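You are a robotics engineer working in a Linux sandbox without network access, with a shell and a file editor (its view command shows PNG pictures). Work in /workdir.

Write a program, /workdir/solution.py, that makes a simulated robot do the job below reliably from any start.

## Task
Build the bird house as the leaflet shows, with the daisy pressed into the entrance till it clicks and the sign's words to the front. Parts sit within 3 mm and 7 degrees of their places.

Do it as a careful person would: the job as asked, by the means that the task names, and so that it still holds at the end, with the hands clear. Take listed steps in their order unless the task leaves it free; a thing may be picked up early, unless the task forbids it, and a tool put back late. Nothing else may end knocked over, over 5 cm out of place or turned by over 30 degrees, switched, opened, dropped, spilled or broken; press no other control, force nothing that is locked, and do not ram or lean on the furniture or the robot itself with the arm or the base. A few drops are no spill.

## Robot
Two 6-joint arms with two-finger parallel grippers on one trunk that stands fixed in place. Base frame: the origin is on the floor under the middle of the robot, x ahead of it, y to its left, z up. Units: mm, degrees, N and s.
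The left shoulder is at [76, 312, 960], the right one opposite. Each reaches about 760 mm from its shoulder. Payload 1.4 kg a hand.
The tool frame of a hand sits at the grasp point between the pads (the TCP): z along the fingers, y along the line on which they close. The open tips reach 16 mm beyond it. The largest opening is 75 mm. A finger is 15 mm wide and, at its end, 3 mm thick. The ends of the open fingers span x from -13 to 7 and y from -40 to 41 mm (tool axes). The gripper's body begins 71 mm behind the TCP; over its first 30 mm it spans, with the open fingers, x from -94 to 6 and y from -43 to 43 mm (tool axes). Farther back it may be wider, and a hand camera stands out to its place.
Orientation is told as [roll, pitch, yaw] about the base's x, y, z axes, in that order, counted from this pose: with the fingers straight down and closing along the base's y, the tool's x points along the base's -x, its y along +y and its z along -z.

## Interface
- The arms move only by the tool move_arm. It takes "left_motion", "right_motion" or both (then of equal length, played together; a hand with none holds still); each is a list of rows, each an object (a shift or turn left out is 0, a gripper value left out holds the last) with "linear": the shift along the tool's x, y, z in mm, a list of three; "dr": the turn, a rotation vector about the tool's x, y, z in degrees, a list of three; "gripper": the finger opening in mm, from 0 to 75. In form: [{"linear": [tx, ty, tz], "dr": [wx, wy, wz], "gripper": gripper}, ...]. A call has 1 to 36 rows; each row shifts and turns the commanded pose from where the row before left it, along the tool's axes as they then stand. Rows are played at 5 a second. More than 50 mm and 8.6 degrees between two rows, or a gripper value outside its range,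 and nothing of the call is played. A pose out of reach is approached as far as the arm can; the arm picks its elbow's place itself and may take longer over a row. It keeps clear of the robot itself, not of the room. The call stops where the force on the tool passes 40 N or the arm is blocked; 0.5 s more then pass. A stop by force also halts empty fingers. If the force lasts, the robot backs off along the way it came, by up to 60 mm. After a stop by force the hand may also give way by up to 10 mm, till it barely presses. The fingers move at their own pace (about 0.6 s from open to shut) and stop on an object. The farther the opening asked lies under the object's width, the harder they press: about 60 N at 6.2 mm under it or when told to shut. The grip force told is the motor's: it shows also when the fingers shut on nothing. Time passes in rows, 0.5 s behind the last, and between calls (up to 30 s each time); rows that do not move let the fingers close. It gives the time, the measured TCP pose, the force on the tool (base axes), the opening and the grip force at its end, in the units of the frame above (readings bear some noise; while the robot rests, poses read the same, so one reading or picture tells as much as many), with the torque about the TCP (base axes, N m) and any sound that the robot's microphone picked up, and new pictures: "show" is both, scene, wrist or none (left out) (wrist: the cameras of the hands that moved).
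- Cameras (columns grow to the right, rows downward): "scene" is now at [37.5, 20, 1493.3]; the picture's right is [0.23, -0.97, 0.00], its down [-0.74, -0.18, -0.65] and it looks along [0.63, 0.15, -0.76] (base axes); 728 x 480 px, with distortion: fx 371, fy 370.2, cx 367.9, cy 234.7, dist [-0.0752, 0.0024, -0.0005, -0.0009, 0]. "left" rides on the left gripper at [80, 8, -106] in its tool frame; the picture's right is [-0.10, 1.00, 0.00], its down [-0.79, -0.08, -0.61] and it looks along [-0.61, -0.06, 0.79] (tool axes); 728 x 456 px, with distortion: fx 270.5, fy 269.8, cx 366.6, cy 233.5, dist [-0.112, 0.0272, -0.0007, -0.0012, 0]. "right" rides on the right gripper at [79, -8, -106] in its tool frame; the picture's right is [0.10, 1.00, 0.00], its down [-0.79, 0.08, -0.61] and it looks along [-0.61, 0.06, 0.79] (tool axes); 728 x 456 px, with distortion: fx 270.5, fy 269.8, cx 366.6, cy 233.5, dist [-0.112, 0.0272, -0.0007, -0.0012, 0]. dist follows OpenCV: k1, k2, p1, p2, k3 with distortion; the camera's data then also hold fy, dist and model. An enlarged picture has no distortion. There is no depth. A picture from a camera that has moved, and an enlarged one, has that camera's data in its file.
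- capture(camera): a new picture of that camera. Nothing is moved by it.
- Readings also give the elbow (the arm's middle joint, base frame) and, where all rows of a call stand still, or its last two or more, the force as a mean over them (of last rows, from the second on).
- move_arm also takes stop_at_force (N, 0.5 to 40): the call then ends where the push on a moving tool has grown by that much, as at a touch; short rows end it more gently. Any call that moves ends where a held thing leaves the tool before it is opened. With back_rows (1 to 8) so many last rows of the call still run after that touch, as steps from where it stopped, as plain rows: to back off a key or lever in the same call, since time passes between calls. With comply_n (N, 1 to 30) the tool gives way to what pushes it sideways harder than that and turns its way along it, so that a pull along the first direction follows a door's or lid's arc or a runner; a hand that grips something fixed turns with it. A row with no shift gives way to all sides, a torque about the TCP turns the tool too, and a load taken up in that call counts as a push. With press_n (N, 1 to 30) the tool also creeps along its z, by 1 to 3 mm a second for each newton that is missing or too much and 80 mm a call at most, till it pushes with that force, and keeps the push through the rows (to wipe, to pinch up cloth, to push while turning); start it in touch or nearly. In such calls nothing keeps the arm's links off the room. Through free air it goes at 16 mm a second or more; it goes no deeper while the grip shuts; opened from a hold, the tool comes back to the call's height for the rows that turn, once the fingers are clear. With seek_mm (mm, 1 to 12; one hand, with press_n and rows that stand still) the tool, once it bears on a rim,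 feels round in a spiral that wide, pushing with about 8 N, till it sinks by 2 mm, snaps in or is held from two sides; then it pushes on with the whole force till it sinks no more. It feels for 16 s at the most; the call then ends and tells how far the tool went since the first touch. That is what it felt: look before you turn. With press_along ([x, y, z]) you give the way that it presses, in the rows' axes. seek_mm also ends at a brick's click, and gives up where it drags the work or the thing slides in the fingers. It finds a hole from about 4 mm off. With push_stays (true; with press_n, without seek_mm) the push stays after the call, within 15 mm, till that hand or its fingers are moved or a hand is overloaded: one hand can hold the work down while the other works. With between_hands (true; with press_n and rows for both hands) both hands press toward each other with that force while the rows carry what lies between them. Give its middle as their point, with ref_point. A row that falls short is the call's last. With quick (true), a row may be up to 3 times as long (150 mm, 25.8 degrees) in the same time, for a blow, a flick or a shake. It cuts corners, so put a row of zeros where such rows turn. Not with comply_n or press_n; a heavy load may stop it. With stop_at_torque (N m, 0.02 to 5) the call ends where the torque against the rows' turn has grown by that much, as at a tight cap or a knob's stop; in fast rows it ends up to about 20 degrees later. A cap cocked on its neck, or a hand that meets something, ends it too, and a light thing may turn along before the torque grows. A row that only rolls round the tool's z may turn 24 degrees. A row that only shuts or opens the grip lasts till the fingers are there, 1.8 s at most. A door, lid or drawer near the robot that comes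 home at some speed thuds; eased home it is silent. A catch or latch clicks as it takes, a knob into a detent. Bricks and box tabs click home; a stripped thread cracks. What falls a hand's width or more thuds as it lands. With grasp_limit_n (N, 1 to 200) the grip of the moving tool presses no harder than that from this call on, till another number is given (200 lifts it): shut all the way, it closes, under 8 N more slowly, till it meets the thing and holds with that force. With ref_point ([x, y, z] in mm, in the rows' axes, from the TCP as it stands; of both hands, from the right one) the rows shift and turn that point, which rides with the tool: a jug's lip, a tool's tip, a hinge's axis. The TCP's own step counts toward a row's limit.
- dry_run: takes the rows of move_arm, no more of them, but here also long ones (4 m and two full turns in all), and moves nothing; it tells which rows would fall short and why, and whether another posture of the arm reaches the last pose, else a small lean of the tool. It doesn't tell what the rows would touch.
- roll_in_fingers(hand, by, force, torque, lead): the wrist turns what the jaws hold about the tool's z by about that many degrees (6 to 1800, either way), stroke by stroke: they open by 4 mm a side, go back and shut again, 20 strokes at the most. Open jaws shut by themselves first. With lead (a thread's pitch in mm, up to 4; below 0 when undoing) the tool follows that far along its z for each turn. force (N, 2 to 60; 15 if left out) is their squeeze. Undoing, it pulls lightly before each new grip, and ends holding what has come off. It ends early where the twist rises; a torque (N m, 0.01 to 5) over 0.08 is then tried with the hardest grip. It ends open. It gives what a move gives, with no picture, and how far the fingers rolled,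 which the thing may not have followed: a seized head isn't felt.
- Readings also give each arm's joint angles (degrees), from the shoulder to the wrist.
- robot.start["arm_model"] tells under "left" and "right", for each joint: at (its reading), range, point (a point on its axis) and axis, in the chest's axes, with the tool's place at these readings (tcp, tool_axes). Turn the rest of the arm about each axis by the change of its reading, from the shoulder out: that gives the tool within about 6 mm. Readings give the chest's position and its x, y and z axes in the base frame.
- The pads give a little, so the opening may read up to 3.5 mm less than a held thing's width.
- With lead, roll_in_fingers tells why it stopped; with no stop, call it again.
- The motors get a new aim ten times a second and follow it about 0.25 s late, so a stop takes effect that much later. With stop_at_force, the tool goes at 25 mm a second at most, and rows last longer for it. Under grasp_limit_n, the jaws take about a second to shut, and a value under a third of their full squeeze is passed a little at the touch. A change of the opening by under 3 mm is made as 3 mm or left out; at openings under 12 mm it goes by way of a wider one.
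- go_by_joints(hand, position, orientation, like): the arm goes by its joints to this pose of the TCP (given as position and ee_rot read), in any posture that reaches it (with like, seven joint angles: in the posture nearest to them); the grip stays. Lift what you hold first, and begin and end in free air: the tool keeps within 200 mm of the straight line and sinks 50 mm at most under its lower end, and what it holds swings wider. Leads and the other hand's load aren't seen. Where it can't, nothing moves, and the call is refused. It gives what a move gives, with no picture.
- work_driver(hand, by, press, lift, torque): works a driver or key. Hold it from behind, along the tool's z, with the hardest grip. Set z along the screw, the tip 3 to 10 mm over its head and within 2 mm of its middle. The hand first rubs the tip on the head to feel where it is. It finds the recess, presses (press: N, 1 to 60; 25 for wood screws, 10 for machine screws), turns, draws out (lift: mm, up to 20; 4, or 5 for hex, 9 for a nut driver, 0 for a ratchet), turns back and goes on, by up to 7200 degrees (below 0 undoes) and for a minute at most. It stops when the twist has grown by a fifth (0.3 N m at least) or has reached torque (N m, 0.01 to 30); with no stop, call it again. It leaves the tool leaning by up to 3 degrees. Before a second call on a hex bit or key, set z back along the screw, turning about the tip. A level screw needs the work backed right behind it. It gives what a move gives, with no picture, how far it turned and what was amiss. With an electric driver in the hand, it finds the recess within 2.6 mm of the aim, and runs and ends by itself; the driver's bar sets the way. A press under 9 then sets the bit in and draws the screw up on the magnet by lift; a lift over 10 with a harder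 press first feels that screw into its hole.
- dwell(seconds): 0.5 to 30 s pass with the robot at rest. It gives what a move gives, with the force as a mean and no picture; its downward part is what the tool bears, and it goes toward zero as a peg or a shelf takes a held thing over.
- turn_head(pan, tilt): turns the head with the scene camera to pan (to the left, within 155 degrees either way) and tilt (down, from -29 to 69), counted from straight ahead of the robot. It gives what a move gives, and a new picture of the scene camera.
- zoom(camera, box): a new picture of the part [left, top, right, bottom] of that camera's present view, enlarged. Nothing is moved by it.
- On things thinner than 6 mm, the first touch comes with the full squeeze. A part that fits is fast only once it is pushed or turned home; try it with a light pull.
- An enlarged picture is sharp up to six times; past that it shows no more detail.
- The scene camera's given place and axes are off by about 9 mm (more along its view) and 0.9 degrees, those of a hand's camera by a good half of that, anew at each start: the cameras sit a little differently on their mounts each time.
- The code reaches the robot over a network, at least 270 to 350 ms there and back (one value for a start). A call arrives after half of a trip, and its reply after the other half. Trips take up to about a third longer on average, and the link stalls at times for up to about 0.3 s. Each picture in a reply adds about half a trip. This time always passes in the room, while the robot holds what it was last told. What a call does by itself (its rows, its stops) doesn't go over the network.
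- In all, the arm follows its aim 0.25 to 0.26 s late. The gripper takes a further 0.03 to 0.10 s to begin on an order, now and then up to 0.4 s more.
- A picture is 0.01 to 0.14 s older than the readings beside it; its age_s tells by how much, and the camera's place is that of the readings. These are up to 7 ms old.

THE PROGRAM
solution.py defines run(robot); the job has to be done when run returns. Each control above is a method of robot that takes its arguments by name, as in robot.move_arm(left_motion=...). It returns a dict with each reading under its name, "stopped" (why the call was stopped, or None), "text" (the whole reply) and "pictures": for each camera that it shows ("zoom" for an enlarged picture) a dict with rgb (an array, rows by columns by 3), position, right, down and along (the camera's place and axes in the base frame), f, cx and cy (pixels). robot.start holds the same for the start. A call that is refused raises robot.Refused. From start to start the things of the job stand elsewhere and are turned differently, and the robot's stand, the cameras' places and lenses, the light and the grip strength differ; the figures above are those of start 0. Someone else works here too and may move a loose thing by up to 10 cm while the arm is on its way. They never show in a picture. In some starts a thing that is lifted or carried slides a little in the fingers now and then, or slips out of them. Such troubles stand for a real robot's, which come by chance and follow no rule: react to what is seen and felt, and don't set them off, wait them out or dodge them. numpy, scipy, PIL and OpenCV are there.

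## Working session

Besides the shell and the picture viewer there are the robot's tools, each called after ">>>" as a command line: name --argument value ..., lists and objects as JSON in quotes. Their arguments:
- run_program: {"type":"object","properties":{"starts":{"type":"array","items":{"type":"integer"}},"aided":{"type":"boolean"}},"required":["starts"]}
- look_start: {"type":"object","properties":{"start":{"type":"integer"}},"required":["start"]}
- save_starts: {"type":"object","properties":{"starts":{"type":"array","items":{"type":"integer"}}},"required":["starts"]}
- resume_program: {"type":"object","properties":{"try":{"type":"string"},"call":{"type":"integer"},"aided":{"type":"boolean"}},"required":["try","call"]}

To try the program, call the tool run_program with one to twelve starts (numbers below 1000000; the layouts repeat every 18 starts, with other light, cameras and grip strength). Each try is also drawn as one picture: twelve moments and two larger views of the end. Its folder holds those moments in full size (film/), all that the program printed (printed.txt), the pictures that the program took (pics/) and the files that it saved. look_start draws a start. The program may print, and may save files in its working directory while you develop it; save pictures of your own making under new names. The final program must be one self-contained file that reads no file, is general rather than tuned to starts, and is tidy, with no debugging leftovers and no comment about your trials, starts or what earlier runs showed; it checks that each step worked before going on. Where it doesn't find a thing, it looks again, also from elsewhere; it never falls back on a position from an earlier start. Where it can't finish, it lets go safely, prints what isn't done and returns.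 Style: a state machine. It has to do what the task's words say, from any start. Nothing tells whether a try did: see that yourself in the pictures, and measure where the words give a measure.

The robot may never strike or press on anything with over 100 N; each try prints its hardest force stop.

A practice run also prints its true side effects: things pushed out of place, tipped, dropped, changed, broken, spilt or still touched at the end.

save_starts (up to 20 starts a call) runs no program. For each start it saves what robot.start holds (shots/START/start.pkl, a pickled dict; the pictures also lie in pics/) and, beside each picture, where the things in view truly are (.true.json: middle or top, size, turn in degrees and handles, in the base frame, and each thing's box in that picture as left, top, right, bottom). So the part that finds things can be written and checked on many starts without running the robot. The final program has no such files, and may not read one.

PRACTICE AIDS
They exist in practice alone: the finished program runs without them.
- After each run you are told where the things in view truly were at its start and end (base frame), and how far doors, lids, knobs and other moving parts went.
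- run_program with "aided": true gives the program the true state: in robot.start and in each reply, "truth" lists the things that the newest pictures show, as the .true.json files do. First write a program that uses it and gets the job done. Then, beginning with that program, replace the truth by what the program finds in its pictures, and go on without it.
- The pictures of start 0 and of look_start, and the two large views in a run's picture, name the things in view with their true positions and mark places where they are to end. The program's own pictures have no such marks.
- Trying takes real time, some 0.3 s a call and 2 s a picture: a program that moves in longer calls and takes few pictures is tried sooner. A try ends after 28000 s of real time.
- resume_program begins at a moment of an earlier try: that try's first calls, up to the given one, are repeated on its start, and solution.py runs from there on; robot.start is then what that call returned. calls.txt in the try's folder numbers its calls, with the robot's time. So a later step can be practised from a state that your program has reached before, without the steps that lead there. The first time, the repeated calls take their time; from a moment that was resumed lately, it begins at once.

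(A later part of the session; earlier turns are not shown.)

```bash
cd /workdir && wc -l src/*.py && cat src/f_scene.py
```

```text
   244 src/a_geometry.py
   225 src/b_vision.py
   230 src/c_parts.py
   312 src/d_arm.py
   227 src/e_plan.py
   460 src/f_scene.py
   542 src/g_hand.py
   251 src/h_job.py
  2491 total


# ---------------------------------------------------------------- what stands where

MAP_STEP, MAP_LEVEL = 3.0, 753.0
MAP_CORNER = np.array([130.0, -720.0])
MAP = np.stack(np.meshgrid(np.arange(MAP_CORNER[0], 860, MAP_STEP), np.arange(MAP_CORNER[1], 720, MAP_STEP),
                           [MAP_LEVEL]), -1)[:, :, 0]
BASES = {"plate": PLATE, **BOARDS}
SURE = 0.47  # the share of its edges that has to show for a thing to count as seen
TOLERANCE = 2.7


def nearest_twin(kind, pose, wanted):
    return min((pose @ twin for twin in kind.twins), key=lambda twin: norm(rotvec(inv(twin) @ wanted)))


def seated(kind, slot, seat):
    """Whether a part is in its slot. What sways is set right afterwards, so it may be farther off."""
    middle = shift(kind.shape.middle)
    miss = offset(nearest_twin(kind, slot, seat) @ middle, seat @ middle)
    return norm(miss[:3] / ((4.5, 12, 4) if kind in CROWN else TOLERANCE)) < 1 and norm(miss[3:]) < 6.3


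class Chart:
    """A view laid flat on the table, in which things are looked for by their colour and size."""

    def __init__(self, view):
        self.eye = view.pose[:3, 3]
        points = apply(inv(view.pose), MAP)
        pixels = view.pixels(points)
        self.shown = view.inside(pixels) & (points[..., 2] > 0.5 * norm(points))
        self.tones = np.log(view.sample(view.soft(0.8), pixels)) @ TONES
        tones = self.tones[self.shown]
        self.table = np.median(tones[tones[:, 0] >= np.median(tones[:, 0])], 0)

    def likeness(self, colour):
        away = norm(self.tones[..., 1:] - self.table[1:] - colour) / (0.04 + 0.4 * norm(colour))
        return np.float32(np.exp(-away ** 2) * self.shown)

    def changes(self, other):
        return np.float32(np.clip(norm(cv2.GaussianBlur(self.tones - other.tones, (0, 0), 0.8)) / 0.05 - 1, 0, 1))

    def outlines(self, shape, pose):
        """The chart's polygons that a shape covers."""
        found = []
        for solid in shape.solids:
            rays = apply(pose, solid.edges()[:, 0]) - self.eye
            flat = self.eye[:2] + rays[:, :2] * ((MAP_LEVEL - self.eye[2]) / np.minimum(rays[:, 2:], -20))
            found.append(cv2.convexHull(np.float32((flat - MAP_CORNER) / MAP_STEP))[:, 0])
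        return found

    def mask(self, things, size=MAP.shape[:2], corner=0):
        mask = np.zeros(size, np.float32)
        for shape, pose in things:
            for outline in self.outlines(shape, pose):
                cv2.fillConvexPoly(mask, np.int32((outline - corner) * 16), 1.0, shift=4)
        return mask

    def likely(self, likeness, shape, poses, places=4):
        """Shifts each pose to where its shape covers most of the likeness. Gives the best ones, place by place."""
        found = []
        for pose in poses:
            points = np.concatenate(self.outlines(shape, pose))
            corner = np.floor(points.min(0)) - 5
            stamp = self.mask([(shape, pose)], np.int32(points.max(0) - corner + 6)[::-1], corner)
            rim = cv2.dilate(stamp, np.ones((7, 7))) - stamp
            scores = cv2.filter2D(likeness, -1, stamp / stamp.sum() - 0.7 * rim / rim.sum(), anchor=(0, 0),
                                  borderType=cv2.BORDER_CONSTANT)
            scale = MAP_STEP * (self.eye[2] - apply(pose, shape.middle)[2]) / (self.eye[2] - MAP_LEVEL)
            for _ in range(places):
                _, score, _, cell = cv2.minMaxLoc(scores)
                cv2.circle(scores, cell, 15, -1.0, -1)
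                found.append((score, shift(*(cell - corner) * scale, 0) @ pose))
        groups = []
        for score, pose in sorted(found, key=lambda pair: -pair[0]):
            near = [g for g in groups if norm(apply(g[0], shape.middle) - apply(pose, shape.middle)) < 40]
            if near:
                near[0].append(pose)
            elif score > 0.08 and len(groups) < places:
                groups.append([pose])
        return groups


class Part:
    """A part of the kit. Once built in, it has a step of the leaflet and a seat on the plate.

    A loose one has a pose, if that is known, and the shift out that frees it; last is where it was last seen.
    """

    def __init__(self, kind):
        self.kind, self.pose, self.step, self.seat = kind, None, None, None
        self.out, self.held, self.last = Z * RISE, False, None

    def lose(self, last):
        self.pose, self.step, self.out, self.held, self.last = None, None, Z * RISE, False, last


class Place:
    """Where a part can be put: a slot on a base, with the step of the leaflet that this does, if any."""

    def __init__(self, scene, base, slot, sink, step=None, guides=(), cost=0.0):
        self.base, self.slot, self.sink, self.step, self.guides, self.cost = base, slot, sink, step, guides, cost
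        self.pose = scene.bases[base] @ slot
        self.out = self.pose[:3, 2] * (sink + HOVER) if sink else Z * RISE


class Scene:
    """The plate, the boards and the parts, as the head's camera shows them."""

    def __init__(self, link):
        self.link, self.bases, self.parts = link, {}, [Part(step.kind) for step in STEPS]
        self.mounting, self.pans, self.view, self.chart = np.eye(4), [0, 18, -18], None, None
        self.origin = np.zeros(3)  # where the robot stands, in the frame of the head's camera

    @property
    def middle(self):
        return (self.bases["left"][:3, 3] + self.bases["right"][:3, 3]) / 2

    @property
    def scenery(self):
        return SCENERY, shift(*self.middle[:2], 0)

    @property
    def stand(self):
        return STAND, shift(self.origin)

    def built(self, step):
        return next((part for part in self.parts if part.step == step), None)

    def pose_of(self, part, plate=None):
        return part.pose if part.step is None else (self.bases["plate"] if plate is None else plate) @ part.seat

    def standing(self, *but):
        return [part for part in self.parts if part not in but and not part.held and self.pose_of(part) is not None]

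    def cover(self, *but, plate=None):
        """What may hide things from a camera."""
        return ([(part.kind.shape, self.pose_of(part, plate)) for part in self.standing(*but)]
                + [(BASES[name], plate if name == "plate" and plate is not None else pose)
                   for name, pose in self.bases.items() if name not in but])

    def obstacles(self, *but):
        return ([TABLE, self.stand, self.scenery]
                + [(BASES[name], pose) for name, pose in self.bases.items() if name not in but]
                + [(part.kind.solid, self.pose_of(part)) for part in self.standing(*but)])

    def house(self, *but):
        """The built-in parts as one shape on the plate."""
        return Shape([solid.moved(part.seat) for part in self.standing(*but) if part.step is not None
                      for solid in part.kind.shape.solids])

    def nearest_base(self, point):
        return min(self.bases, key=lambda name: BASES[name].distance(self.bases[name], [point])[0])

    def ground(self, point):
        """The height of the plate, board or table under a point."""
        return max([TABLE_TOP] + [pose[2, 3] for name, pose in self.bases.items()
                                  if BASES[name].solids[0].holds(apply(inv(pose), [point])[:, :2])[0]])

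    def grounded(self, kind, pose, eye):
        """The pose, shifted along the line of sight till the part rests on what is under it."""
        points = apply(pose, kind.shape.points)
        lowest = points[:, 2].min()
        foot = points[points[:, 2] < lowest + 1].mean(0)
        return shift((eye - foot) * (self.ground(foot) - lowest) / (eye - foot)[2]) @ pose

    def close_view(self, shape, pose, margin=10):
        view = self.link.enlarge("scene", self.view, apply(inv(self.view.pose) @ pose, shape.points), margin)
        view.pose = self.view.pose
        return view

    def survey(self):
        """Brings all places up to date; the arms have to be out of the way."""
        first, before = not self.bases, self.chart
        self.view = View(self.link.call("turn_head", pan=self.pans[0], tilt=52)["pictures"]["scene"])
        self.view.pose = self.view.pose @ self.mounting
        if first:
            self.gauge()
        self.find_bases(Chart(self.view), 6.0 if first else 0.3)
        if first:
            self.level()
        self.chart = Chart(self.view)
        changes = None if before is None else self.chart.changes(before)
        for part in self.standing():
            if part.step is None and changes is not None:
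                mask = self.chart.mask([(part.kind.solid, part.pose)])
                if (changes * mask).sum() > 0.1 * mask.sum():
                    self.confirm(part)
        self.find_in_holders()
        for part in self.missing():
            self.find_in_slot(part) or self.hunt(part, self.chart, changes, self.close_view)
        self.inspect(changes)

    def missing(self):
        return [part for part in self.parts if self.pose_of(part) is None and not part.held]

    def inspect(self, changes):
        """Makes sure that the built-in parts are in their seats; one that shows elsewhere is loose again."""
        built = [part for part in self.standing() if part.step is not None and part.kind is not A_DAISY]
        view = built and self.close_view(self.house(), self.bases["plate"], 12)
        for part in built:
            pose, step, seen = self.pose_of(part), part.step, self.measure(part, view)
            if seen.support < 0.4 and seen.shown > 20:
                part.lose(pose)
                if not (self.find_in_slot(part) or self.hunt(part, self.chart, changes, self.close_view)):
                    part.step = step

    def measure(self, part, view):
        """Sights a built-in part. If it has swayed or leans, that is its seat from now on."""
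        kind, pose, cover = part.kind, self.pose_of(part), self.cover(part)
        slot = nearest_twin(kind, self.slot(part.step).pose, pose)
        seen = other = locate([view], kind.shape, pose, np.array(kind.wobble) * 2, None, cover, pose)
        if kind in CROWN:
            other = locate([view], kind.shape, slot, (4, 4, 0.3, 1, 1.5, 3), ((6, 0.5), (12, 0.5), *[None] * 4),
                           cover, slot)
        elif kind is A_POST and seen.support < 0.8 and seen.shown > 20:
            other = locate([view], kind.shape, slot, (1, 1, 1, 4, 4, 4), (None, None, None, (6, 0.5), (6, 0.5), None),
                           cover, slot)
        if other.support > max(0.55, seen.support + (-0.1 if kind in CROWN else 0.12)):
            part.seat = inv(self.bases["plate"]) @ other.pose
            return other
        return seen

    def askew(self, strictness):
        """The built-in parts that have to be set right, each with the motion that does it."""
        plate, found = self.bases.get("plate"), []
        crown = [part for part in self.standing() if part.step is not None and part.kind in CROWN]
        sways = [STEPS[part.step].slot[:2, 3] - part.seat[:2, 3] for part in crown]
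        if self.built(ROOF_STEP) and norm(sways).max() > strictness:
            found.append((self.built(ROOF_STEP), plate @ shift(*np.mean(sways, 0), 0) @ inv(plate)))
        for post in filter(None, map(self.built, range(len(POST_HOLES)))):
            slot = nearest_twin(A_POST, STEPS[post.step].slot, post.seat)
            if not seated(A_POST, slot, post.seat):
                found.append((post, plate @ slot @ inv(plate @ post.seat)))
        return found

    def find_bases(self, chart, height_spread):
        spread, bases = (8, 8, height_spread, height_spread / 6, height_spread / 6, 5), dict(self.bases)
        for name, shape in BASES.items():
            cover = [(part.kind.shape, self.pose_of(part)) for part in self.standing()] + [self.stand]
            for guesses in self.base_guesses(chart, name, bases):
                view = self.close_view(shape, guesses[0], 20) if name == "plate" else self.view
                best = locate([view], shape, guesses, spread, across(view, guesses, 12, 1.5, 6, 1.5), cover)
                if best.support < 0.7:
                    beside = [shift(11 * way) @ best.pose for way in (X, -X, Y, -Y)]
                    best = better(best, locate([view], shape, beside, spread, across(view, beside, 6, 1.5, 3, 1.5),
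                                               cover), 0.03)
                if best.support > SURE:
                    bases[name] = standing(*best.pose[:2, 3], guesses[0][2, 3], yaw_of(best.pose))
                    break
            else:
                self.pans.append(self.pans.pop(0))
                raise Trouble(f"the {name if name == 'plate' else name + ' board'} is not to be seen")
        self.bases = bases

    @staticmethod
    def base_guesses(chart, name, bases):
        if name in bases:
            yield [bases[name]]
        if name == "plate":
            poses = [standing(450, 0, PLATE_TOP, yaw) for yaw in range(0, 180, 6)]
            for group in chart.likely(chart.likeness(LAWN), PLATE, poses, 2):
                yield [group[0], group[0] @ turn(Z * 180)]
        else:
            side = 1 if name == "left" else -1
            likeness = chart.likeness(BROWN) * np.float32(side * (MAP[..., 1] - bases["plate"][1, 3]) > 0)
            poses = [standing(450, 300 * side, BOARD_TOP, yaw) for yaw in range(-120, -59, 3)]
            for group in chart.likely(likeness, BOARD, poses, 2):
                yield group[:1]

    def remount(self, motion):
        """Takes in that the camera is so far from where it is told to be."""
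        pose = motion @ self.view.pose
        self.mounting, self.view.pose = self.mounting @ inv(self.view.pose) @ pose, pose

    def gauge(self):
        """Corrects the camera's height by the size at which it shows the plate."""
        for poses in self.base_guesses(Chart(self.view), "plate", {}):
            view, sight = self.close_view(PLATE, poses[0], 20), (self.view.pose - poses[0])[:3, 3]
            guesses = [shift(sight * share) @ pose for pose in poses for share in np.linspace(-0.06, 0.06, 7)]
            seen = locate([view], PLATE, guesses, (8, 8, 8, 1.3, 1.3, 5), across(view, poses, 12, 1.5, 6, 1.5),
                          [self.stand])
            if seen.support > SURE:
                self.remount(shift(0, 0, PLATE_TOP - seen.pose[2, 3]))
                return

    def level(self):
        """Corrects the camera's height and lean, so that the plate and the boards lie on the table."""
        names = list(self.bases)
        views = [self.close_view(BASES[name], self.bases[name]) for name in names]

        def tilted(v):
            return about(self.middle, nudge(np.r_[0, 0, v[:3], 0]))

        def moved(v, k):
            return self.bases[names[k]] @ standing(v[3 + 3 * k], v[4 + 3 * k], 0, v[5 + 3 * k])

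        items = [(view, BASES[name], lambda v, k=k: tilted(v) @ moved(v, k), [self.stand])
                 for k, name in enumerate(names) for view in (self.view, views[k])]
        fit = Fit(items[::2], [10, 1, 1] + [10, 10, 2] * 3).refine((10, 7, 5, 3))
        fit.items = Fit(items, fit.spread).items
        fit.refine((5, 3, 2, 2))
        self.remount(inv(tilted(fit.value)))
        self.bases = {name: moved(fit.value, k) for k, name in enumerate(names)}

    def sight(self, part, view, guesses, lean=0.5, doubt=1.0):
        return locate([view], part.kind.shape, guesses, (5 * doubt, 5 * doubt, lean + 0.5, lean, lean, 8),
                      across(view, guesses, 7 * doubt, 1, 9, 3), self.cover(part))

    def confirm(self, part):
        seen = self.sight(part, self.close_view(part.kind.shape, part.pose), part.pose)
        if seen.support > SURE:
            part.pose = seen.pose
        else:
            part.lose(part.pose)

    def home(self):
        """Where the plate is best built on: between the boards, facing the robot, within easy reach of both arms."""
        x, y = np.clip(self.origin[:2] + (430, 30), self.middle[:2] - (85, 28), self.middle[:2] + (85, 28))
        return standing(x, y, PLATE_TOP, -90)

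    def astray(self):
        """How far the plate is from home, in multiples of what does not matter."""
        return np.abs(offset(self.home(), self.bases["plate"]) / (12, 12, 9, 9, 9, 6)).max()

    def way_home(self):
        """The plate's poses on its way home; it makes wide turns midway between the boards."""
        plate, home, (x, y, _) = self.bases["plate"], self.home(), self.middle
        swing, path = wrap(yaw_of(home) - yaw_of(plate)), [plate]

        def slide(place):
            way = (place - path[-1][:3, 3]) * (1, 1, 0)
            path.extend([shift(way * share) @ path[-1] for share in np.linspace(0, 1, 1 + round(norm(way) / 12))[1:]])

        if abs(swing) > 30:
            slide(np.array([np.clip(home[0, 3], x - 50, x + 40), y, 0]))
        path += [path[-1] @ turn(Z * swing * share) for share in np.linspace(0, 1, 1 + round(abs(swing) / 5))[1:]]
        slide(home[:3, 3])
        return path

    def open_steps(self):
        return [step for step in range(len(STEPS)) if self.built(step) is None]

    def slot(self, step):
        kind, slot, guides = STEPS[step]
        return Place(self, "plate", slot, kind.sink, step, guides)

    def holders(self, kind, *but):
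        """The places in those of a kind's holders that hold no part."""
        places = [Place(self, side, shift(place), size[2] if kind.sink > 50 else kind.sink)
                  for side in BOARDS for other, place, size in HOLDERS[side] if other is kind]
        return [place for place in places if self.vacant(place, *but)]

    def vacant(self, place, *but):
        return all(norm((place.pose - self.pose_of(part))[:3, 3]) > 10 for part in self.standing(*but))

    def sockets(self, part, goal):
        """Where a part can be stood up on its way to its goal: holders, and the open slots of its kind."""
        kind = part.kind
        slots = [self.slot(step) for step in self.open_steps() if STEPS[step].kind is kind]
        slots = [slot for slot in slots if kind is A_BIRD or not slot.guides and slot.step != goal.step]
        return [Place(self, place.base, place.slot @ turn(Z * yaw), place.sink, None, place.guides, 2)
                for place in self.holders(kind, part) + slots if self.vacant(place, part)
                for yaw in range(0, 360 // len(kind.twins), 45 if kind is A_BIRD else 180)]

    def busy_spots(self):
        """Where the next step needs room: at its slot, and where the parts for it are or were last seen."""
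        step = self.open_steps()[0]
        poses = [part.last if part.pose is None else part.pose for part in self.parts
                 if part.kind is STEPS[step].kind and part.step is None]
        return np.array([pose[:3, 3] for pose in [self.slot(step).pose, *poses] if pose is not None])

    def rests(self, part):
        """Where a part can be laid down: near the plate if it is needed next, and else out of the way."""
        kind, places = part.kind, []
        needed = kind is STEPS[self.open_steps()[0]].kind
        spots, liking = (self.bases["plate"][None, :3, 3], -0.03) if needed else (self.busy_spots(), 0.3)
        for name, rest, yaw in itertools.product(BASES if needed else BOARDS, kind.rests, range(0, 360, 45)):
            if kind in (A_POST, A_BIRD) and rest[2, 2] > 0.9:
                continue
            base, (top, *holders) = self.bases[name], BASES[name].solids
            room = Room(self.obstacles(part, name) + [(holder, base) for holder in map(hull, holders)])
            slots = np.array([standing(x, y, 0, yaw) @ rest for x, y in grid((110, 27.5), (110, 27.5))])
            inside = (np.abs(placed(kind.balls, slots)[..., :2]) < top.outline.max(0) - 5).all((1, 2))
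            outlines = placed(kind.balls, base @ slots) * (1, 1, 0, 0)
            low, high = (room.gap(outlines + (0, 0, base[2, 3] + z, radius)) for z, radius in ((10, 0), (70, 20)))
            away = norm((base @ slots)[:, None, :2, 3] - spots[:, :2]).min(1)
            merit = np.where(inside & (low > 8), low + high / 2 + liking * away, -np.inf)
            if np.isfinite(merit.max()):
                places.append(Place(self, name, slots[merit.argmax()], 0, cost=4 if needed else 12 - merit.max() / 12))
        return places

    def find_in_holders(self):
        """Looks for each missing part in a vacant holder: in the nearest to where it was last seen."""
        guessed = []
        for part in self.missing():
            if poses := [place.pose for place in self.holders(part.kind)]:
                part.pose = min(poses, key=lambda pose: 0 if part.last is None else norm((pose - part.last)[:3, 3]))
                guessed.append(part)
        for part in guessed:
            guesses = [part.pose @ turn(Z * yaw) for yaw in range(0, 360 if part.kind is A_BIRD else 1, 15)]
            best = self.sight(part, self.close_view(part.kind.shape, part.pose), guesses)
            part.pose = best.pose if best.support > SURE else None

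    def find_in_slot(self, part):
        """Looks for a part in the open slot at which it was last seen. Tells whether it is there, seated or not."""
        kind = part.kind
        for place in map(self.slot, self.open_steps() if part.last is not None else ()):
            if STEPS[place.step].kind is kind and norm((place.pose - part.last)[:3, 3]) < 25:
                guesses = [place.pose @ nudge((0, 0, height, x, y, 0)) for height in {0, min(kind.sink, 11), kind.sink}
                           for x, y in grid((12, 12), (12, 12))]
                view = self.close_view(kind.shape, place.pose, 14)
                seen = locate([view], kind.shape, place.pose, np.array(kind.wobble) * 2, None, self.cover(part))
                if seen.support < 0.6:
                    seen = self.sight(part, view, guesses, 6)
                if seen.support > SURE:
                    self.settle(part, place, inv(self.bases["plate"]) @ seen.pose)
                    return True
        return False

    def settle(self, part, place, seat):
        """Notes where a part stands on a base. It is built in if it sits right, but the daisy only by its click."""
        part.pose, part.out = self.bases[place.base] @ seat, place.out
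        if place.step is not None and part.kind is not A_DAISY and seated(part.kind, place.slot, seat):
            part.step, part.seat = place.step, seat

    def hunt(self, part, chart, changes, close_view):
        """Looks for a part everywhere, in all the ways in which it can lie. Tells whether it is found."""
        kind = part.kind
        side = "left" if any(holder[0] is kind for holder in HOLDERS["left"]) else "right"
        near = self.bases[side][:2, 3] if part.last is None else part.last[:2, 3]
        poses = [standing(*near, MAP_LEVEL, yaw) @ rest for rest in kind.rests
                 for yaw in range(0, 360 // len(kind.twins) if abs(rest[2, 2]) > 0.9 else 360, 15)]
        free = 1 - chart.mask([(p.kind.solid, self.pose_of(p)) for p in self.standing()] + [self.scenery])
        free *= np.abs(MAP[..., 1] - self.middle[1]) < 580
        likeness, best = chart.likeness(kind.colour) * free, Sighting(None, SURE, 0)
        enough = 0.55 if part.last is None else 0.8
        for likeness in ([] if changes is None else [(likeness + 0.3 * free) * changes]) + [likeness]:
            for group in chart.likely(likeness, kind.patch, poses):
                if best.support < enough:
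                    guesses = [self.grounded(kind, pose, chart.eye) for pose in group[:48]]
                    view = close_view(kind.shape, guesses[0], 14)
                    best = better(best, self.sight_loose(part, view, guesses, enough), 0)
        part.pose = best.pose
        return best.pose is not None

    def sight_loose(self, part, view, guesses, enough):
        """Fits a part that rests flat or, if that does not fit well enough, propped up on something."""
        kind, eye = part.kind, view.pose[:3, 3]
        flat = self.grounded(kind, self.sight(part, view, guesses, 0.3).pose, eye)
        seen = better(self.sight(part, view, flat, 0.3), self.sight(part, view, guesses, 4))
        if 0.25 < seen.support < enough:
            seen = better(seen, self.sight(part, view, guesses, 2, 2.5))
            for pose, yaw in ((flat, 0), (seen.pose, 0), (seen.pose, 180)):
                leans = [about(apply(pose, kind.patch.middle), turn(lean) @ turn(Z * yaw)) @ pose
                         for lean in grid((20, 10), (20, 10), None)]
                guesses = [self.grounded(kind, lean, eye) for lean in leans]
                seen = better(seen, self.sight(part, view, guesses, 4, 1.8), 0.03)
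        return seen
```

```bash
cd /workdir && cat src/g_hand.py
```

```text
# ---------------------------------------------------------------- what a hand can do

# Where the attempts to enter a place aim, in shares of the slack.
ASIDES = np.array([(0, 0)] * 6 + [(0, 1), (0, -1), (1, 0), (-1, 0), (0, 0)] * 3)
# The ways of the aim onto a rim, round on it and into the place.
TOUCHING, SINKING = np.outer((1.5, 0.2, -1.2, -2.6), Z), np.outer((-4, -5.5), Z)
RUBBING = np.array([apply(turn(Z * 45 * k), (r, 0, -2.8)) for k, r in enumerate([*np.linspace(1.5, 3.5, 16), 2, 0])])
LONGEST_LEAD = 108  # of the aim over the hand; with more the arm counts as blocked
# Where a hand takes its bearings from: its swing, tilt and height.
PLATE_LOOKS = [(0, 12, 185), (-35, 8, 160), (35, 18, 150), (0, 35, 170), (-15, 15, 200), (20, 25, 190)]
BOARD_LOOKS = [(-70, 10, 190), (70, 10, 190), (-45, 15, 200), (45, 15, 200)]


class Hand(Arm):
    """An arm at work.

    While it holds a part, hold is that part's pose in the tool's frame. While it works close to things, refuge is a
    pose in free air that it can go straight back to, and idle is the lag that it has when it touches nothing.
    """

    def __init__(self, link, name, scene):
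        super().__init__(link, name)
        self.scene, self.other = scene, None
        self.part = self.hold = self.first_hold = self.taken_by = self.held_gap = self.refuge = None
        self.idle, self.setbacks = np.eye(4), 0
        self.parking = self.chain.solve(tool_pose((195, 525 * self.side, 1020), 55 * self.side, 5))[0]

    @property
    def parked(self):
        return self.forward(self.parking)[0][0]

    def present_grasp(self):
        return Grasp(inv(self.hold), self.taken_by.width)

    def balls(self, opening=None):
        balls = hand_balls(max(self.gap, opening or 0))
        return np.concatenate([balls, placed(self.part.kind.balls, self.hold)[0]]) if self.part else balls

    def room(self, *but):
        other = self.other
        near = norm(other.pose[:3, 3] - other.parked[:3, 3]) > 60
        return Room(self.scene.obstacles(*but), arm_balls(other, other.joints, other.balls())[0] if near else None)

    def way_to(self, *goals, opening=None, margin=14.0):
        """Poses through free air to the first of the goals that the hand can reach; or None."""
        room, balls = self.room(), self.balls(opening)
        return next(filter(None, (route(self, goal, room, balls, margin) for goal in goals)), None)

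    def travel(self, *goals, opening=None):
        poses = self.way_to(*goals, opening=opening) or self.way_to(*goals, opening=opening, margin=7.0)
        if poses is None:
            raise Trouble(f"the {self.name} arm finds no clear way")
        self.fly(*poses, opening=opening)

    def fly(self, *poses, **options):
        self.refuge = None
        done = self.go(*poses, **options)
        if norm(self.lag[:3, 3]) > 7 or norm(rotvec(self.lag)) > 2:
            self.aim = self.read
        self.idle = self.lag
        self.check_grip()
        if not done:
            raise Trouble(f"the {self.name} arm was stopped on its way")

    def park(self):
        if norm(self.pose[:3, 3] - self.parked[:3, 3]) > 40:
            if self.scene.bases:
                self.travel(self.parked)
            else:
                self.fly(self.parked)

    def ease(self):
        """Takes all push off the hand."""
        self.play([between(self.aim, self.read @ self.idle, share) for share in (0.25, 0.5, 0.75, 1)])

    def back_off(self):
        """Gets out into free air, with the part that the hand still holds."""
        if self.refuge is not None:
            self.ease()
            if not self.part and self.held_gap and self.gap < self.held_gap + 3:
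                self.grip(min(75, self.gap + 10))
            self.fly(self.refuge, speed=8, lag=self.idle)
        if self.scene.bases and self.way_to(self.parked, margin=7.0) is None:
            self.fly(*self.forward(self.chain.raised(self.joints, 6, 2)[None])[0], speed=10, stop_at_force=15)

    def view(self, points=None, margin=12):
        """A picture of the hand's camera, placed in the base frame and enlarged to hold the points."""
        pose = self.pose
        view = self.picture(None if points is None else apply(inv(pose), points), margin)
        view.pose = pose @ self.mount
        return view

    def views(self, points):
        """A whole and an enlarged picture; they are taken anew while the arm has not come to rest."""
        for _ in range(4):
            views = [self.view(), self.view(points)]
            if norm(views[0].told - views[1].told) < 0.45:
                break
            self.link.call("dwell", seconds=1)
        return views

    def in_view(self, *but, plate=None):
        """What may hide things from the hand's camera."""
        held = [(hand.part.kind.shape, hand.pose @ hand.hold) for hand in (self, self.other)
                if hand.part and hand.part not in but]
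        return self.cover(self.pose) + self.other.cover(self.other.pose) + held + self.scene.cover(*but, plate=plate)

    def take_bearings(self):
        """Learns the arm's errors from looks at the plate and at the board on its side."""
        good = 0
        for name, looks, enough in (("plate", PLATE_LOOKS, 3), (self.name, BOARD_LOOKS, 5)):
            for look in looks:
                if good < enough:
                    good += self.take_bearing(name, *look, not good)
            if not good:
                raise Trouble(f"the {self.name} hand's camera does not find the plate")

    def take_bearing(self, name, swing, tilt, height, first):
        base = self.scene.bases[name]
        away = base[:3, 3] - self.shoulder
        yaw = np.degrees(np.arctan2(away[1], away[0])) + swing * self.side
        reach = apply(standing(*away, yaw), (-60 - 2 * tilt, 0, 0)) * (1, 1, 0)
        place = self.shoulder * (1, 1, 0) + unit(reach) * min(norm(reach), 420 + 2 * tilt)
        poses = self.way_to(*[tool_pose(place + Z * (PLATE_TOP + height + up), yaw, tilt) for up in (0, 40, -20)],
                            margin=35 if first else 22)
        if poses is None:
            return False
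        self.fly(*poses)
        if first and not self.calibrate():
            return False
        doubt = 1.0 if first else 0.5
        view = self.view(apply(base, BASES[name].points), 45 * doubt)
        seen = locate_widely(view, BASES[name], base, doubt, self.in_view(name))
        if seen.support > 0.6:
            self.learn(base @ inv(seen.pose) @ self.pose, 1 if name == "plate" else 2)
        return seen.support > 0.6

    # ------------------------------------------------------------ seeing things from close by

    def sight_base(self, views, name, pose, cover=()):
        """The pose of a board or the plate, from its own edges or else from what is built on it.

        Gives the supposed pose if next to nothing of it is in view, and None if the views tell against it.
        """
        def fit(shape, *own):
            hiding = [*cover, *self.in_view(*own, plate=pose if name == "plate" else None)]
            near = better(*[locate(views, shape, pose, spread, search, hiding) for search in (short, span)], 0.03)
            if near.support > 0.65 or near.shown < 12:
                return near
            guesses = [shift(-2 * Z) @ pose, shift(2 * Z) @ pose, locate_widely(views[0], shape, pose, 0.7, hiding)[0]]
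            return better(near, locate(views, shape, guesses, spread, span, hiding), 0.06)

        spread = (5, 5, 3, 0.7, 0.7, 2)
        short, span = across(views[0], pose, 3, 0.5, 1, 0.5), across(views[0], pose, 12, 1, 4, 1)
        seen = fit(BASES[name], name)
        built = [part for part in self.scene.standing() if part.step is not None]
        if name == "plate" and built and (seen.support < 0.7 or seen.shown < 25):
            house = fit(self.scene.house(), *built)
            seen = house if house.shown > 12 and (house.support > 0.5 or seen.shown < 12) else seen
        return pose if seen.shown < 12 else seen.pose if seen.support > 0.5 else None

    def take_note(self, name, base):
        """Learns from a base that has been sighted about where it is known to be. Gives its pose thereafter."""
        known, before = self.scene.bases[name], self.pose
        miss = np.abs(offset(known, base)) / ((10, 10, 10, 3, 3, 3) if name == "plate" else (30, 30, 15, 3, 3, 3))
        if base is not known and miss.max() < 1:
            self.learn(known @ inv(base) @ before, 1.5 if name == "plate" else 3)
            base = self.pose @ inv(before) @ base
        return base

    def find(self, part, pose):
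        """The pose of a standing or lying part, or None; what it rests on or beside helps to tell its height."""
        shape, scene = part.kind.shape, self.scene
        name = scene.nearest_base(apply(pose, shape.middle))
        base = self.sight_base([self.view()], name, scene.bases[name])
        anchored = base is not None and base is not scene.bases[name]
        if anchored:
            base = self.take_note(name, base)
            pose = base @ inv(scene.bases[name]) @ pose
        view = self.view(apply(pose, shape.points), 30)
        cover = self.in_view(part, plate=base if name == "plate" else None)
        seen = better(*[locate([view], shape, pose, (reach / 3, reach / 3, 1.2 if anchored else 3, 1, 1, 3),
                               across(view, pose, reach, 0.7, 6, 2), cover)
                        for reach in ((2, 12) if anchored else (10, 20))])
        if seen.support < 0.65:
            guesses = [shift(0, 0, side * (BOARD_TOP - TABLE_TOP)) @ pose for side in (-1, 1)]
            seen = better(seen, locate([view], shape, guesses, (4, 4, 3, 2, 2, 3), across(view, pose, 16, 0.7, 6, 2),
                                       cover))
        return seen.pose if seen.support > SURE else None

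    def sight_held(self, views):
        """Finds where the part sits in the fingers: near where it was taken, unless it has clearly slid down.

        A thin part shows edge-on and blends with a slot close under it, so there a poorer fit has to do.
        """
        kind, hand, cover, thin = self.part.kind, self.pose, self.in_view(self.part), self.taken_by.width < 8
        before, lean, depth = self.first_hold, 4 if kind.rolls else 0.8, 0.7 if thin else 2.5
        sight = apply(before, kind.mouth).mean(0) - self.mount[:3, 3]
        axes = hand @ turn(Y * np.degrees(np.arctan2(sight[0], sight[2])))
        seen = better(*[locate(order, kind.shape, hand @ before, (1 + reach / 3, 0.7, depth, lean, lean, lean),
                               ((reach, 0.3), (1, 0.25), None, None, None, None), cover, axes)
                        for order, reach in ((views, 1.5), (views[::-1], 6))], 0.04)
        if seen.support < (SURE if thin and self.refuge is not None else 0.75):
            down = -unit(hand[2, :3] * (1, 0, 1))
            guesses = [hand @ shift(0, 0, 8) @ turn(Y * tilt) @ shift(down * slide - 8 * Z) @ before @ turn(Z * roll)
                       for slide in range(0, 36, 7) for tilt in (-24, -12, 0, 12, 24)
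                       for roll in ((-16, -8, 0, 8, 16) if kind is A_DAISY else (0,))]
            slid = locate(views, kind.shape, guesses, (4, 0.7, 2 * depth, lean, 4, lean),
                          ((5, 0.5), None, None, None, (6, 1.5), None), cover, axes)
            if better(seen, slid) is slid and slid.support * slid.shown > seen.support * seen.shown:
                seen, self.first_hold = slid, inv(hand) @ slid.pose
        if seen.support < SURE:
            raise Trouble(f"the {kind.name} is not to be seen in the fingers")
        self.hold = inv(hand) @ seen.pose
        change = offset(inv(before), inv(self.first_hold))
        if norm(change[:3]) > 7 or norm(change[3:]) > (18 if kind.rolls else 7):
            raise Trouble(f"the {kind.name} has slid in the fingers")

    def sight_place(self, plan, base):
        """Looks at the held part and at its place. Gives the base's pose and the part's goal, as seen from here."""
        kind, scene, place = self.part.kind, self.scene, plan.goal
        mouths = np.r_[apply(self.pose @ self.hold, kind.mouth),
                       apply(base @ place.slot @ shift(0, 0, place.sink), kind.mouth)]
        views = self.views((mouths[:, None] + 22 * np.r_[np.eye(3), -np.eye(3)]).reshape(-1, 3))
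        self.sight_held(views)
        base = self.sight_base(views, place.base, base)
        if base is None:
            raise Trouble("the plate or board is not where it was")
        strays = []
        for guide in map(scene.built, place.guides):
            pose = base @ guide.seat
            seen = locate(views, guide.kind.shape, pose, guide.kind.wobble, None, self.in_view(guide, plate=base), pose)
            if seen.support > 0.5:
                guide.seat = inv(base) @ seen.pose
            slot = STEPS[guide.step].slot
            strays.append(nearest_twin(guide.kind, guide.seat, slot) @ inv(slot))
        goal = place.slot
        if len(strays) == 1:
            goal = strays[0] @ goal
        elif strays:
            ends = apply(goal @ shift(0, 0, place.sink), kind.mouth)
            a, b = (apply(stray, end) for stray, end in zip(strays, ends))
            swing = np.degrees(np.cross(unit(ends[1] - ends[0]), unit(b - a))[2])
            goal = shift((a + b) / 2 - ends.mean(0)) @ about(ends.mean(0), turn(Z * swing)) @ goal
        return base, nearest_twin(kind, base @ goal, plan.place.part)

    def sight_seat(self, part, plan):
        """Looks how a part that has been let go sits. Gives its pose on its base; or None."""
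        place, kind = plan.goal, part.kind
        known = self.scene.bases[place.base]
        views = self.views(apply(plan.place.part, kind.shape.points))
        base = self.sight_base(views, place.base, known, [(kind.shape, plan.place.part)])
        base = known if base is None else base
        pose = base @ inv(known) @ plan.place.part
        seen = locate(views, kind.shape, pose, np.array(kind.wobble) * 2,
                      ((2, 0.5), (2, 0.5), (12, 1), None, None, (9, 3) if kind.rolls else None),
                      self.in_view(part, plate=base if place.base == "plate" else None), pose)
        return inv(base) @ seen.pose if seen.support > SURE else None

    def step_back(self):
        """Moves, if there is room for it, to where the hand's camera has another view of what is before it."""
        if poses := self.way_to(*[shift(back) @ self.pose for back in backs(self.pose, 35)[::-1]], margin=7.0):
            self.fly(*poses)

    def look_around(self):
        """Looks for the missing parts from above."""
        for reach, heading in ((300, 0), (420, -30), (460, -55), (440, 0)):
            heading *= self.side
            place = apply(standing(*self.shoulder[:2], 0, heading), (reach, 0, 1030))
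            if self.scene.missing() and (poses := self.way_to(tool_pose(place, heading, 15))):
                self.fly(*poses)
                chart = Chart(self.view())
                for part in self.scene.missing():
                    self.scene.hunt(part, chart, None, lambda shape, pose, _: self.view(apply(pose, shape.points), 30))

    # ------------------------------------------------------------ taking and letting go

    def grasp(self, part, grasp, way):
        """Shuts the fingers on a part."""
        self.travel(shift(way.back) @ way.part @ grasp.hand, opening=opening_for(grasp, PICK_PLAY))
        pose = self.find(part, way.part)
        if pose is None:
            self.step_back()
            pose = self.find(part, way.part)
            if pose is None:
                if part.step is None:
                    part.lose(part.pose)
                raise Trouble(f"the {part.kind.name} is not where it was")
            self.travel(shift(way.back) @ pose @ grasp.hand)
        hand = pose @ grasp.hand
        self.refuge = shift(way.back) @ hand
        self.go(*[shift(way.back * share) @ hand for share in (0.8, 0.55)], speed=12)
        tight = self.gap < grasp.width + 9
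        if tight:
            self.settle(shift(way.back * 0.55) @ hand, 0.8)
        self.go(shift(way.back * 0.3) @ hand, hand, speed=8, lag=between(np.eye(4), self.lag, 1.0 if tight else 0.7))
        if self.settle(hand) > 4 and not grasp.low:
            raise Trouble(f"the fingers are stopped short of the {part.kind.name}")
        self.idle = self.lag
        if grasp.low:
            self.go(shift(0, 0, -4) @ hand, speed=3, lag=self.idle)
        self.grip(0)
        self.hold = self.first_hold = nudge(offset(self.pose, hand) * (1, 0, 1, 0, 1, 0)) @ inv(grasp.hand)
        self.taken_by, self.held_gap, self.setbacks = grasp, self.gap, 0
        if abs(self.gap - grasp.width + 1.6) > 3.2 or self.gap < 1.5:
            raise Trouble(f"the fingers missed the {part.kind.name}")

    def take(self, part, plan):
        """Grasps a part and lifts it. A panel that binds in its slot and holds the hand back is lowered again."""
        self.grasp(part, plan.grasp, plan.pick)
        self.part, part.held, hand = part, True, self.pose
        self.fly(shift(part.out / 2) @ hand, shift(part.out) @ hand, speed=9, lag=self.lag)
        if part.kind in PANELS and norm((self.pose - hand)[:3, 3] - part.out) > 14:
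            self.fly(shift(-part.out) @ self.pose, speed=5, lag=self.idle)
            self.let_go(plan.grasp, plan.pick, PICK_PLAY)
            raise Trouble(f"the {part.kind.name} binds where it stands")

    def check_grip(self):
        if self.part and self.gap < max(1.0, self.held_gap - 8):
            part, self.part = self.part, None
            part.lose(self.pose)
            raise Trouble(f"the {part.kind.name} has slipped from the fingers")

    def put_down(self):
        """Lowers the held part onto a bare spot on or between the boards and lets it go there."""
        scene, hand, room = self.scene, self.pose, self.room()
        points = apply(hand @ self.hold, self.part.kind.solid.points)
        foot = np.r_[points[:, :2].mean(0), points[:, 2].min()]
        spots = sorted(scene.middle + grid((90, 15), (390, 15), None),
                       key=lambda spot: norm(spot - scene.bases[self.name][:3, 3]))
        goals = [shift(np.r_[spot[:2], scene.ground(spot) + 9] - foot) @ hand for spot in spots]
        self.travel(*itertools.compress(goals, room.gap(placed(self.balls(75), goals)) > 8))
        self.go(shift(0, 0, -12) @ self.pose, speed=5, lag=self.idle)
        self.let_go(self.present_grasp(), Way(0, self.pose @ self.hold, Z * 60))

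    def let_go(self, grasp, way, play=PLACE_PLAY):
        """Opens the fingers and draws them away from the part, as far as the arm reaches."""
        self.grip(opening_for(grasp, play))
        if self.part:
            self.part.lose(way.part)
            self.part = None
        poses = [shift(way.back * share) @ self.pose for share in (0.3, 0.6, 1)]
        self.fly(*poses[:1 + (self.solve(poses[1:])[1] > 0).sum()], speed=10, lag=self.idle)

    def set_right(self, part, grasp, way, motion):
        """Moves a part that is built in by a little."""
        self.grasp(part, grasp, way)
        goal = shift(Z) @ motion @ self.pose
        self.go(goal, speed=3, lag=self.idle)
        self.settle(goal, 0.6)
        self.idle = self.lag
        self.let_go(grasp, way)
        part.seat = inv(self.scene.bases["plate"]) @ motion @ self.scene.pose_of(part)

    # ------------------------------------------------------------ putting parts in

    def carry(self, plan):
        """Brings the held part before its place. Gives the base's pose as the hand's camera shows it."""
        place, out = plan.goal, plan.goal.out
        rim = apply(plan.place.part @ shift(0, 0, place.sink - 12), self.part.kind.mouth)
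        stands = [shift(out + unit(out) * more) @ plan.place.part @ inv(self.hold) for more in (27, 12, 0)]
        easy = itertools.compress(stands[:2], self.solve(stands[:2])[1] > 7)
        self.travel(*[stand for stand in easy if self.sees(stand, rim).any()], stands[2])
        base = self.take_note(place.base, self.sight_place(plan, self.scene.bases[place.base])[0])
        self.refuge = self.pose
        return base

    def height(self, goal):
        """How far the held part is from its goal, along the way in."""
        return (inv(goal) @ self.pose @ self.hold)[2, 3]

    def lead(self, goal, shifts):
        """Takes the aim, row by row, to where the held part is so shifted from a goal. Gives its height then."""
        reads = self.reads_for([goal @ shift(step) @ inv(self.hold) for step in shifts])
        done = self.play([read @ self.idle for read in reads])
        self.check_grip()
        if not done:
            raise Trouble(f"the {self.name} arm does not get the {self.part.kind.name} to its place")
        return self.height(goal)

    def hover(self, goal, height):
        """Brings the held part to a height over its goal, always from above, so that the arm lags alike.

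        Tells whether it hangs free there.
        """
        now, hand = self.height(goal), self.pose
        rise = [shift(goal[:3, 2] * (height + 12 - now)) @ hand] if now < height + 8 else []
        self.go(*rise, goal @ shift(0, 0, height + 10) @ inv(self.hold), speed=9, lag=self.idle)
        now = self.lead(goal, np.outer(np.add(height, (6, 3, 1, 0)), Z))
        self.refuge = shift(goal[:3, 2] * 18) @ self.pose
        if now > height + 1.8 and self.lead(goal, np.outer(np.add(height, (-1.7, -3.4)), Z)) > now - 1.0:
            return False
        self.idle = self.lag
        return True

    def felt(self, goal, sink, touches):
        """Moves a goal to the height at which the held part has touched its rim.

        It moves by turns along the way in and along the line of sight, about which a picture tells least.
        """
        if not touches:
            return goal
        heights = sorted((inv(goal) @ touch @ self.hold)[2, 3] for touch in touches[-3:])
        excess = heights[len(heights) // 2] - sink
        way = axis = goal[:3, 2]
        if len(touches) % 2 == 0 and abs(excess) < 4.5:
            sight = unit(apply(self.pose @ self.hold, self.part.kind.mouth).mean(0) - (self.pose @ self.mount)[:3, 3])
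            way = axis + 20 * (sight @ axis) * sight
        return shift(way * excess / (way @ axis)) @ goal

    def enter(self, plan, base):
        """Tries till the held part has entered its place. Gives its goal."""
        kind, sink, touches = self.part.kind, plan.goal.sink, []
        seen = nearest_twin(kind, base @ plan.goal.slot, plan.place.part)
        for attempt, aside in enumerate(ASIDES):
            if not self.hover(self.felt(seen, sink, touches), sink + (10 if attempt == 0 else 3.5)):
                touches.append(self.pose)
                continue
            base, seen = self.sight_place(plan, base)
            goal = self.felt(seen, sink, touches)
            miss = np.abs(apply(inv(goal) @ self.pose @ self.hold, kind.mouth) - kind.mouth)[:, :2]
            if (miss > kind.slack + 1.3).any() or not 0.5 < self.height(goal) - sink < 7:
                continue
            aim = goal @ shift(*aside * kind.slack, sink)
            if self.lead(aim, TOUCHING) < -0.6 and self.lead(aim, SINKING) < -3.1:
                return goal
            touches.append(self.pose)
            entered = min(-3.1, self.height(aim) - 1.5)
            if kind not in PANELS and self.lead(aim, np.r_[RUBBING, SINKING]) < entered:
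                return goal
        raise Trouble(f"the {kind.name} does not go in")

    def push_home(self, goal, sink):
        """Lowers a part that has entered its place, presses it down if it needs that and takes the push off it."""
        kind, short = self.part.kind, self.present_grasp().shortfall(sink)
        goal, axis, entered, force = goal @ shift(0, 0, short), goal[:3, 2], self.pose, 0
        start = self.height(goal)
        while force <= kind.push and (height := self.height(goal)) > (1.5 if short > 3 else -8):
            stride = np.clip(height + (short <= 3), 3, 6 if height > start - 4 else 12)
            self.go(*[shift(axis * (height - start - stride * share)) @ entered for share in (0.5, 1)], speed=6,
                    lag=self.idle @ self.strain(-axis * force))
            self.check_grip()
            if height - self.height(goal) < min(stride / 2, 2):
                if self.height(goal) < 5 and force >= kind.push - 4:
                    break
                force += 4
        height = self.height(goal)
        self.go(shift(axis * 2) @ self.pose, speed=6, lag=self.idle)
        if height < -7:
            self.hold = self.first_hold = inv(self.taken_by.hand)
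            raise Trouble(f"the {kind.name} does not reach down as far as it seemed to")
        if height > 0.45 * sink:
            raise Trouble(f"the {kind.name} sticks on its way in")
        if kind in CROWN:
            self.settle(shift(axis * (height - start + 1)) @ entered)
            self.idle = self.lag

    def press_home(self, goal):
        """Presses the held part till it clicks, while the other hand holds the work down and against the push."""
        axis, helper = goal[:3, 2], self.other
        home, rest = self.reads_for([goal @ shift(0, 0, 1) @ inv(self.hold)])[0] @ self.idle, helper.aim

        def press(force, weight=14):
            lead = helper.strain(axis * 0.7 * force - Z * weight)
            aims = {self: home @ self.strain(-axis * force),
                    helper: between(rest, rest @ lead, min(1, LONGEST_LEAD / norm(lead[:3, 3])))}
            before = {hand: hand.read for hand in aims}
            reply = self.link.call("move_arm", **{
                f"{hand.name}_motion": hand.motion([between(hand.aim, aim, k / 4) for k in (1, 2, 3, 4, 4, 4)])
                for hand, aim in aims.items()})
            for hand in aims:
                hand.aim = (before if reply["stopped"] else aims)[hand]
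            return reply

        clicked = False
        for force in range(0, 37, 3):
            reply = press(force)
            clicked = re.search(r"heard:.*(snap|click)", reply["text"])
            if clicked or reply["stopped"] or self.height(goal) < -12:
                break
        for share in (0.7, 0.35, 0):
            if not reply["stopped"]:
                reply = press(force * share, 14 if share else 8)
        helper.ease()
        if not clicked:
            raise Trouble(f"the {self.part.kind.name} does not click")

    def lay_down(self, plan, base):
        """Lowers the held part onto a flat top."""
        for height in (12, -1.5):
            goal = nearest_twin(self.part.kind, base @ plan.goal.slot, plan.place.part)
            self.go(shift(0, 0, height) @ goal @ inv(self.hold), speed=6, lag=self.idle)
            if height > 0:
                self.idle = self.lag
                base, _ = self.sight_place(plan, base)
        self.ease()

    # ------------------------------------------------------------ moving the plate

    def stroke(self, handle, path):
        """How the hand gets the plate farthest along a path by a built-in part: cost, grasp, way and plate poses."""
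        scene, plate = self.scene, path[0]
        usable, best = usable_grasps(self, handle.kind)[:8], None
        fixed = self.room("plate", *[part for part in scene.parts if part.step is not None])
        for twin in handle.kind.twins:
            found = ways(self, handle.kind, usable, scene.pose_of(handle), Z * 5, self.room(handle), PICK_PLAY, [twin])
            for grasp, way in found.items():
                hands = np.array(path) @ inv(plate) @ way.part @ grasp.hand
                joints, slack = self.solve(np.r_[hands, shift(backs(hands[0])[1]) @ hands])
                fine = (slack > 7) & (fixed.gap(arm_balls(self, joints, hand_balls(40))) > 8)
                length = np.argmin(np.r_[fine.reshape(2, -1).all(0), False])
                cost = grasp.cost + way.cost - length
                if length > 1 and (best is None or cost < best[0]):
                    best = cost, grasp, way, path[:length]
        return best

    def shove(self, handle, grasp, way, path):
        """Takes the plate along a path by a built-in part."""
        self.grasp(handle, grasp, way)
        grip, self.refuge = inv(path[0]) @ self.pose, None
        self.go(*[shift(0, 0, -2) @ plate @ grip for plate in path[1:]], speed=10, lag=self.idle, stop_at_force=20)
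        for last in (False, False, False, True):
            guess = self.pose @ inv(grip)
            view = self.view()
            seen = locate([view], PLATE, guess, (6, 6, 2, 1, 1, 6), across(view, guess, 14, 1, 14, 1.5),
                          self.in_view("plate", plate=guess))
            if seen.support < SURE:
                self.ease()
                break
            plate = self.scene.bases["plate"] = standing(*seen.pose[:2, 3], PLATE_TOP, yaw_of(seen.pose))
            further = path[-1] @ inv(plate) @ self.pose
            there = (np.abs(offset(plate, path[-1])) < (4, 4, 9, 9, 9, 2.5)).all()
            if last or there or self.solve([further])[1][0] < 2:
                upright = seen.pose @ inv(path[0]) @ way.part @ grasp.hand
                self.go(upright, speed=6, lag=self.idle)
                self.settle(upright, 1.5)
                self.idle = self.lag
                break
            self.go(further, speed=6, lag=self.lag)
        self.let_go(grasp, way._replace(back=backs(self.pose)[1]))
```

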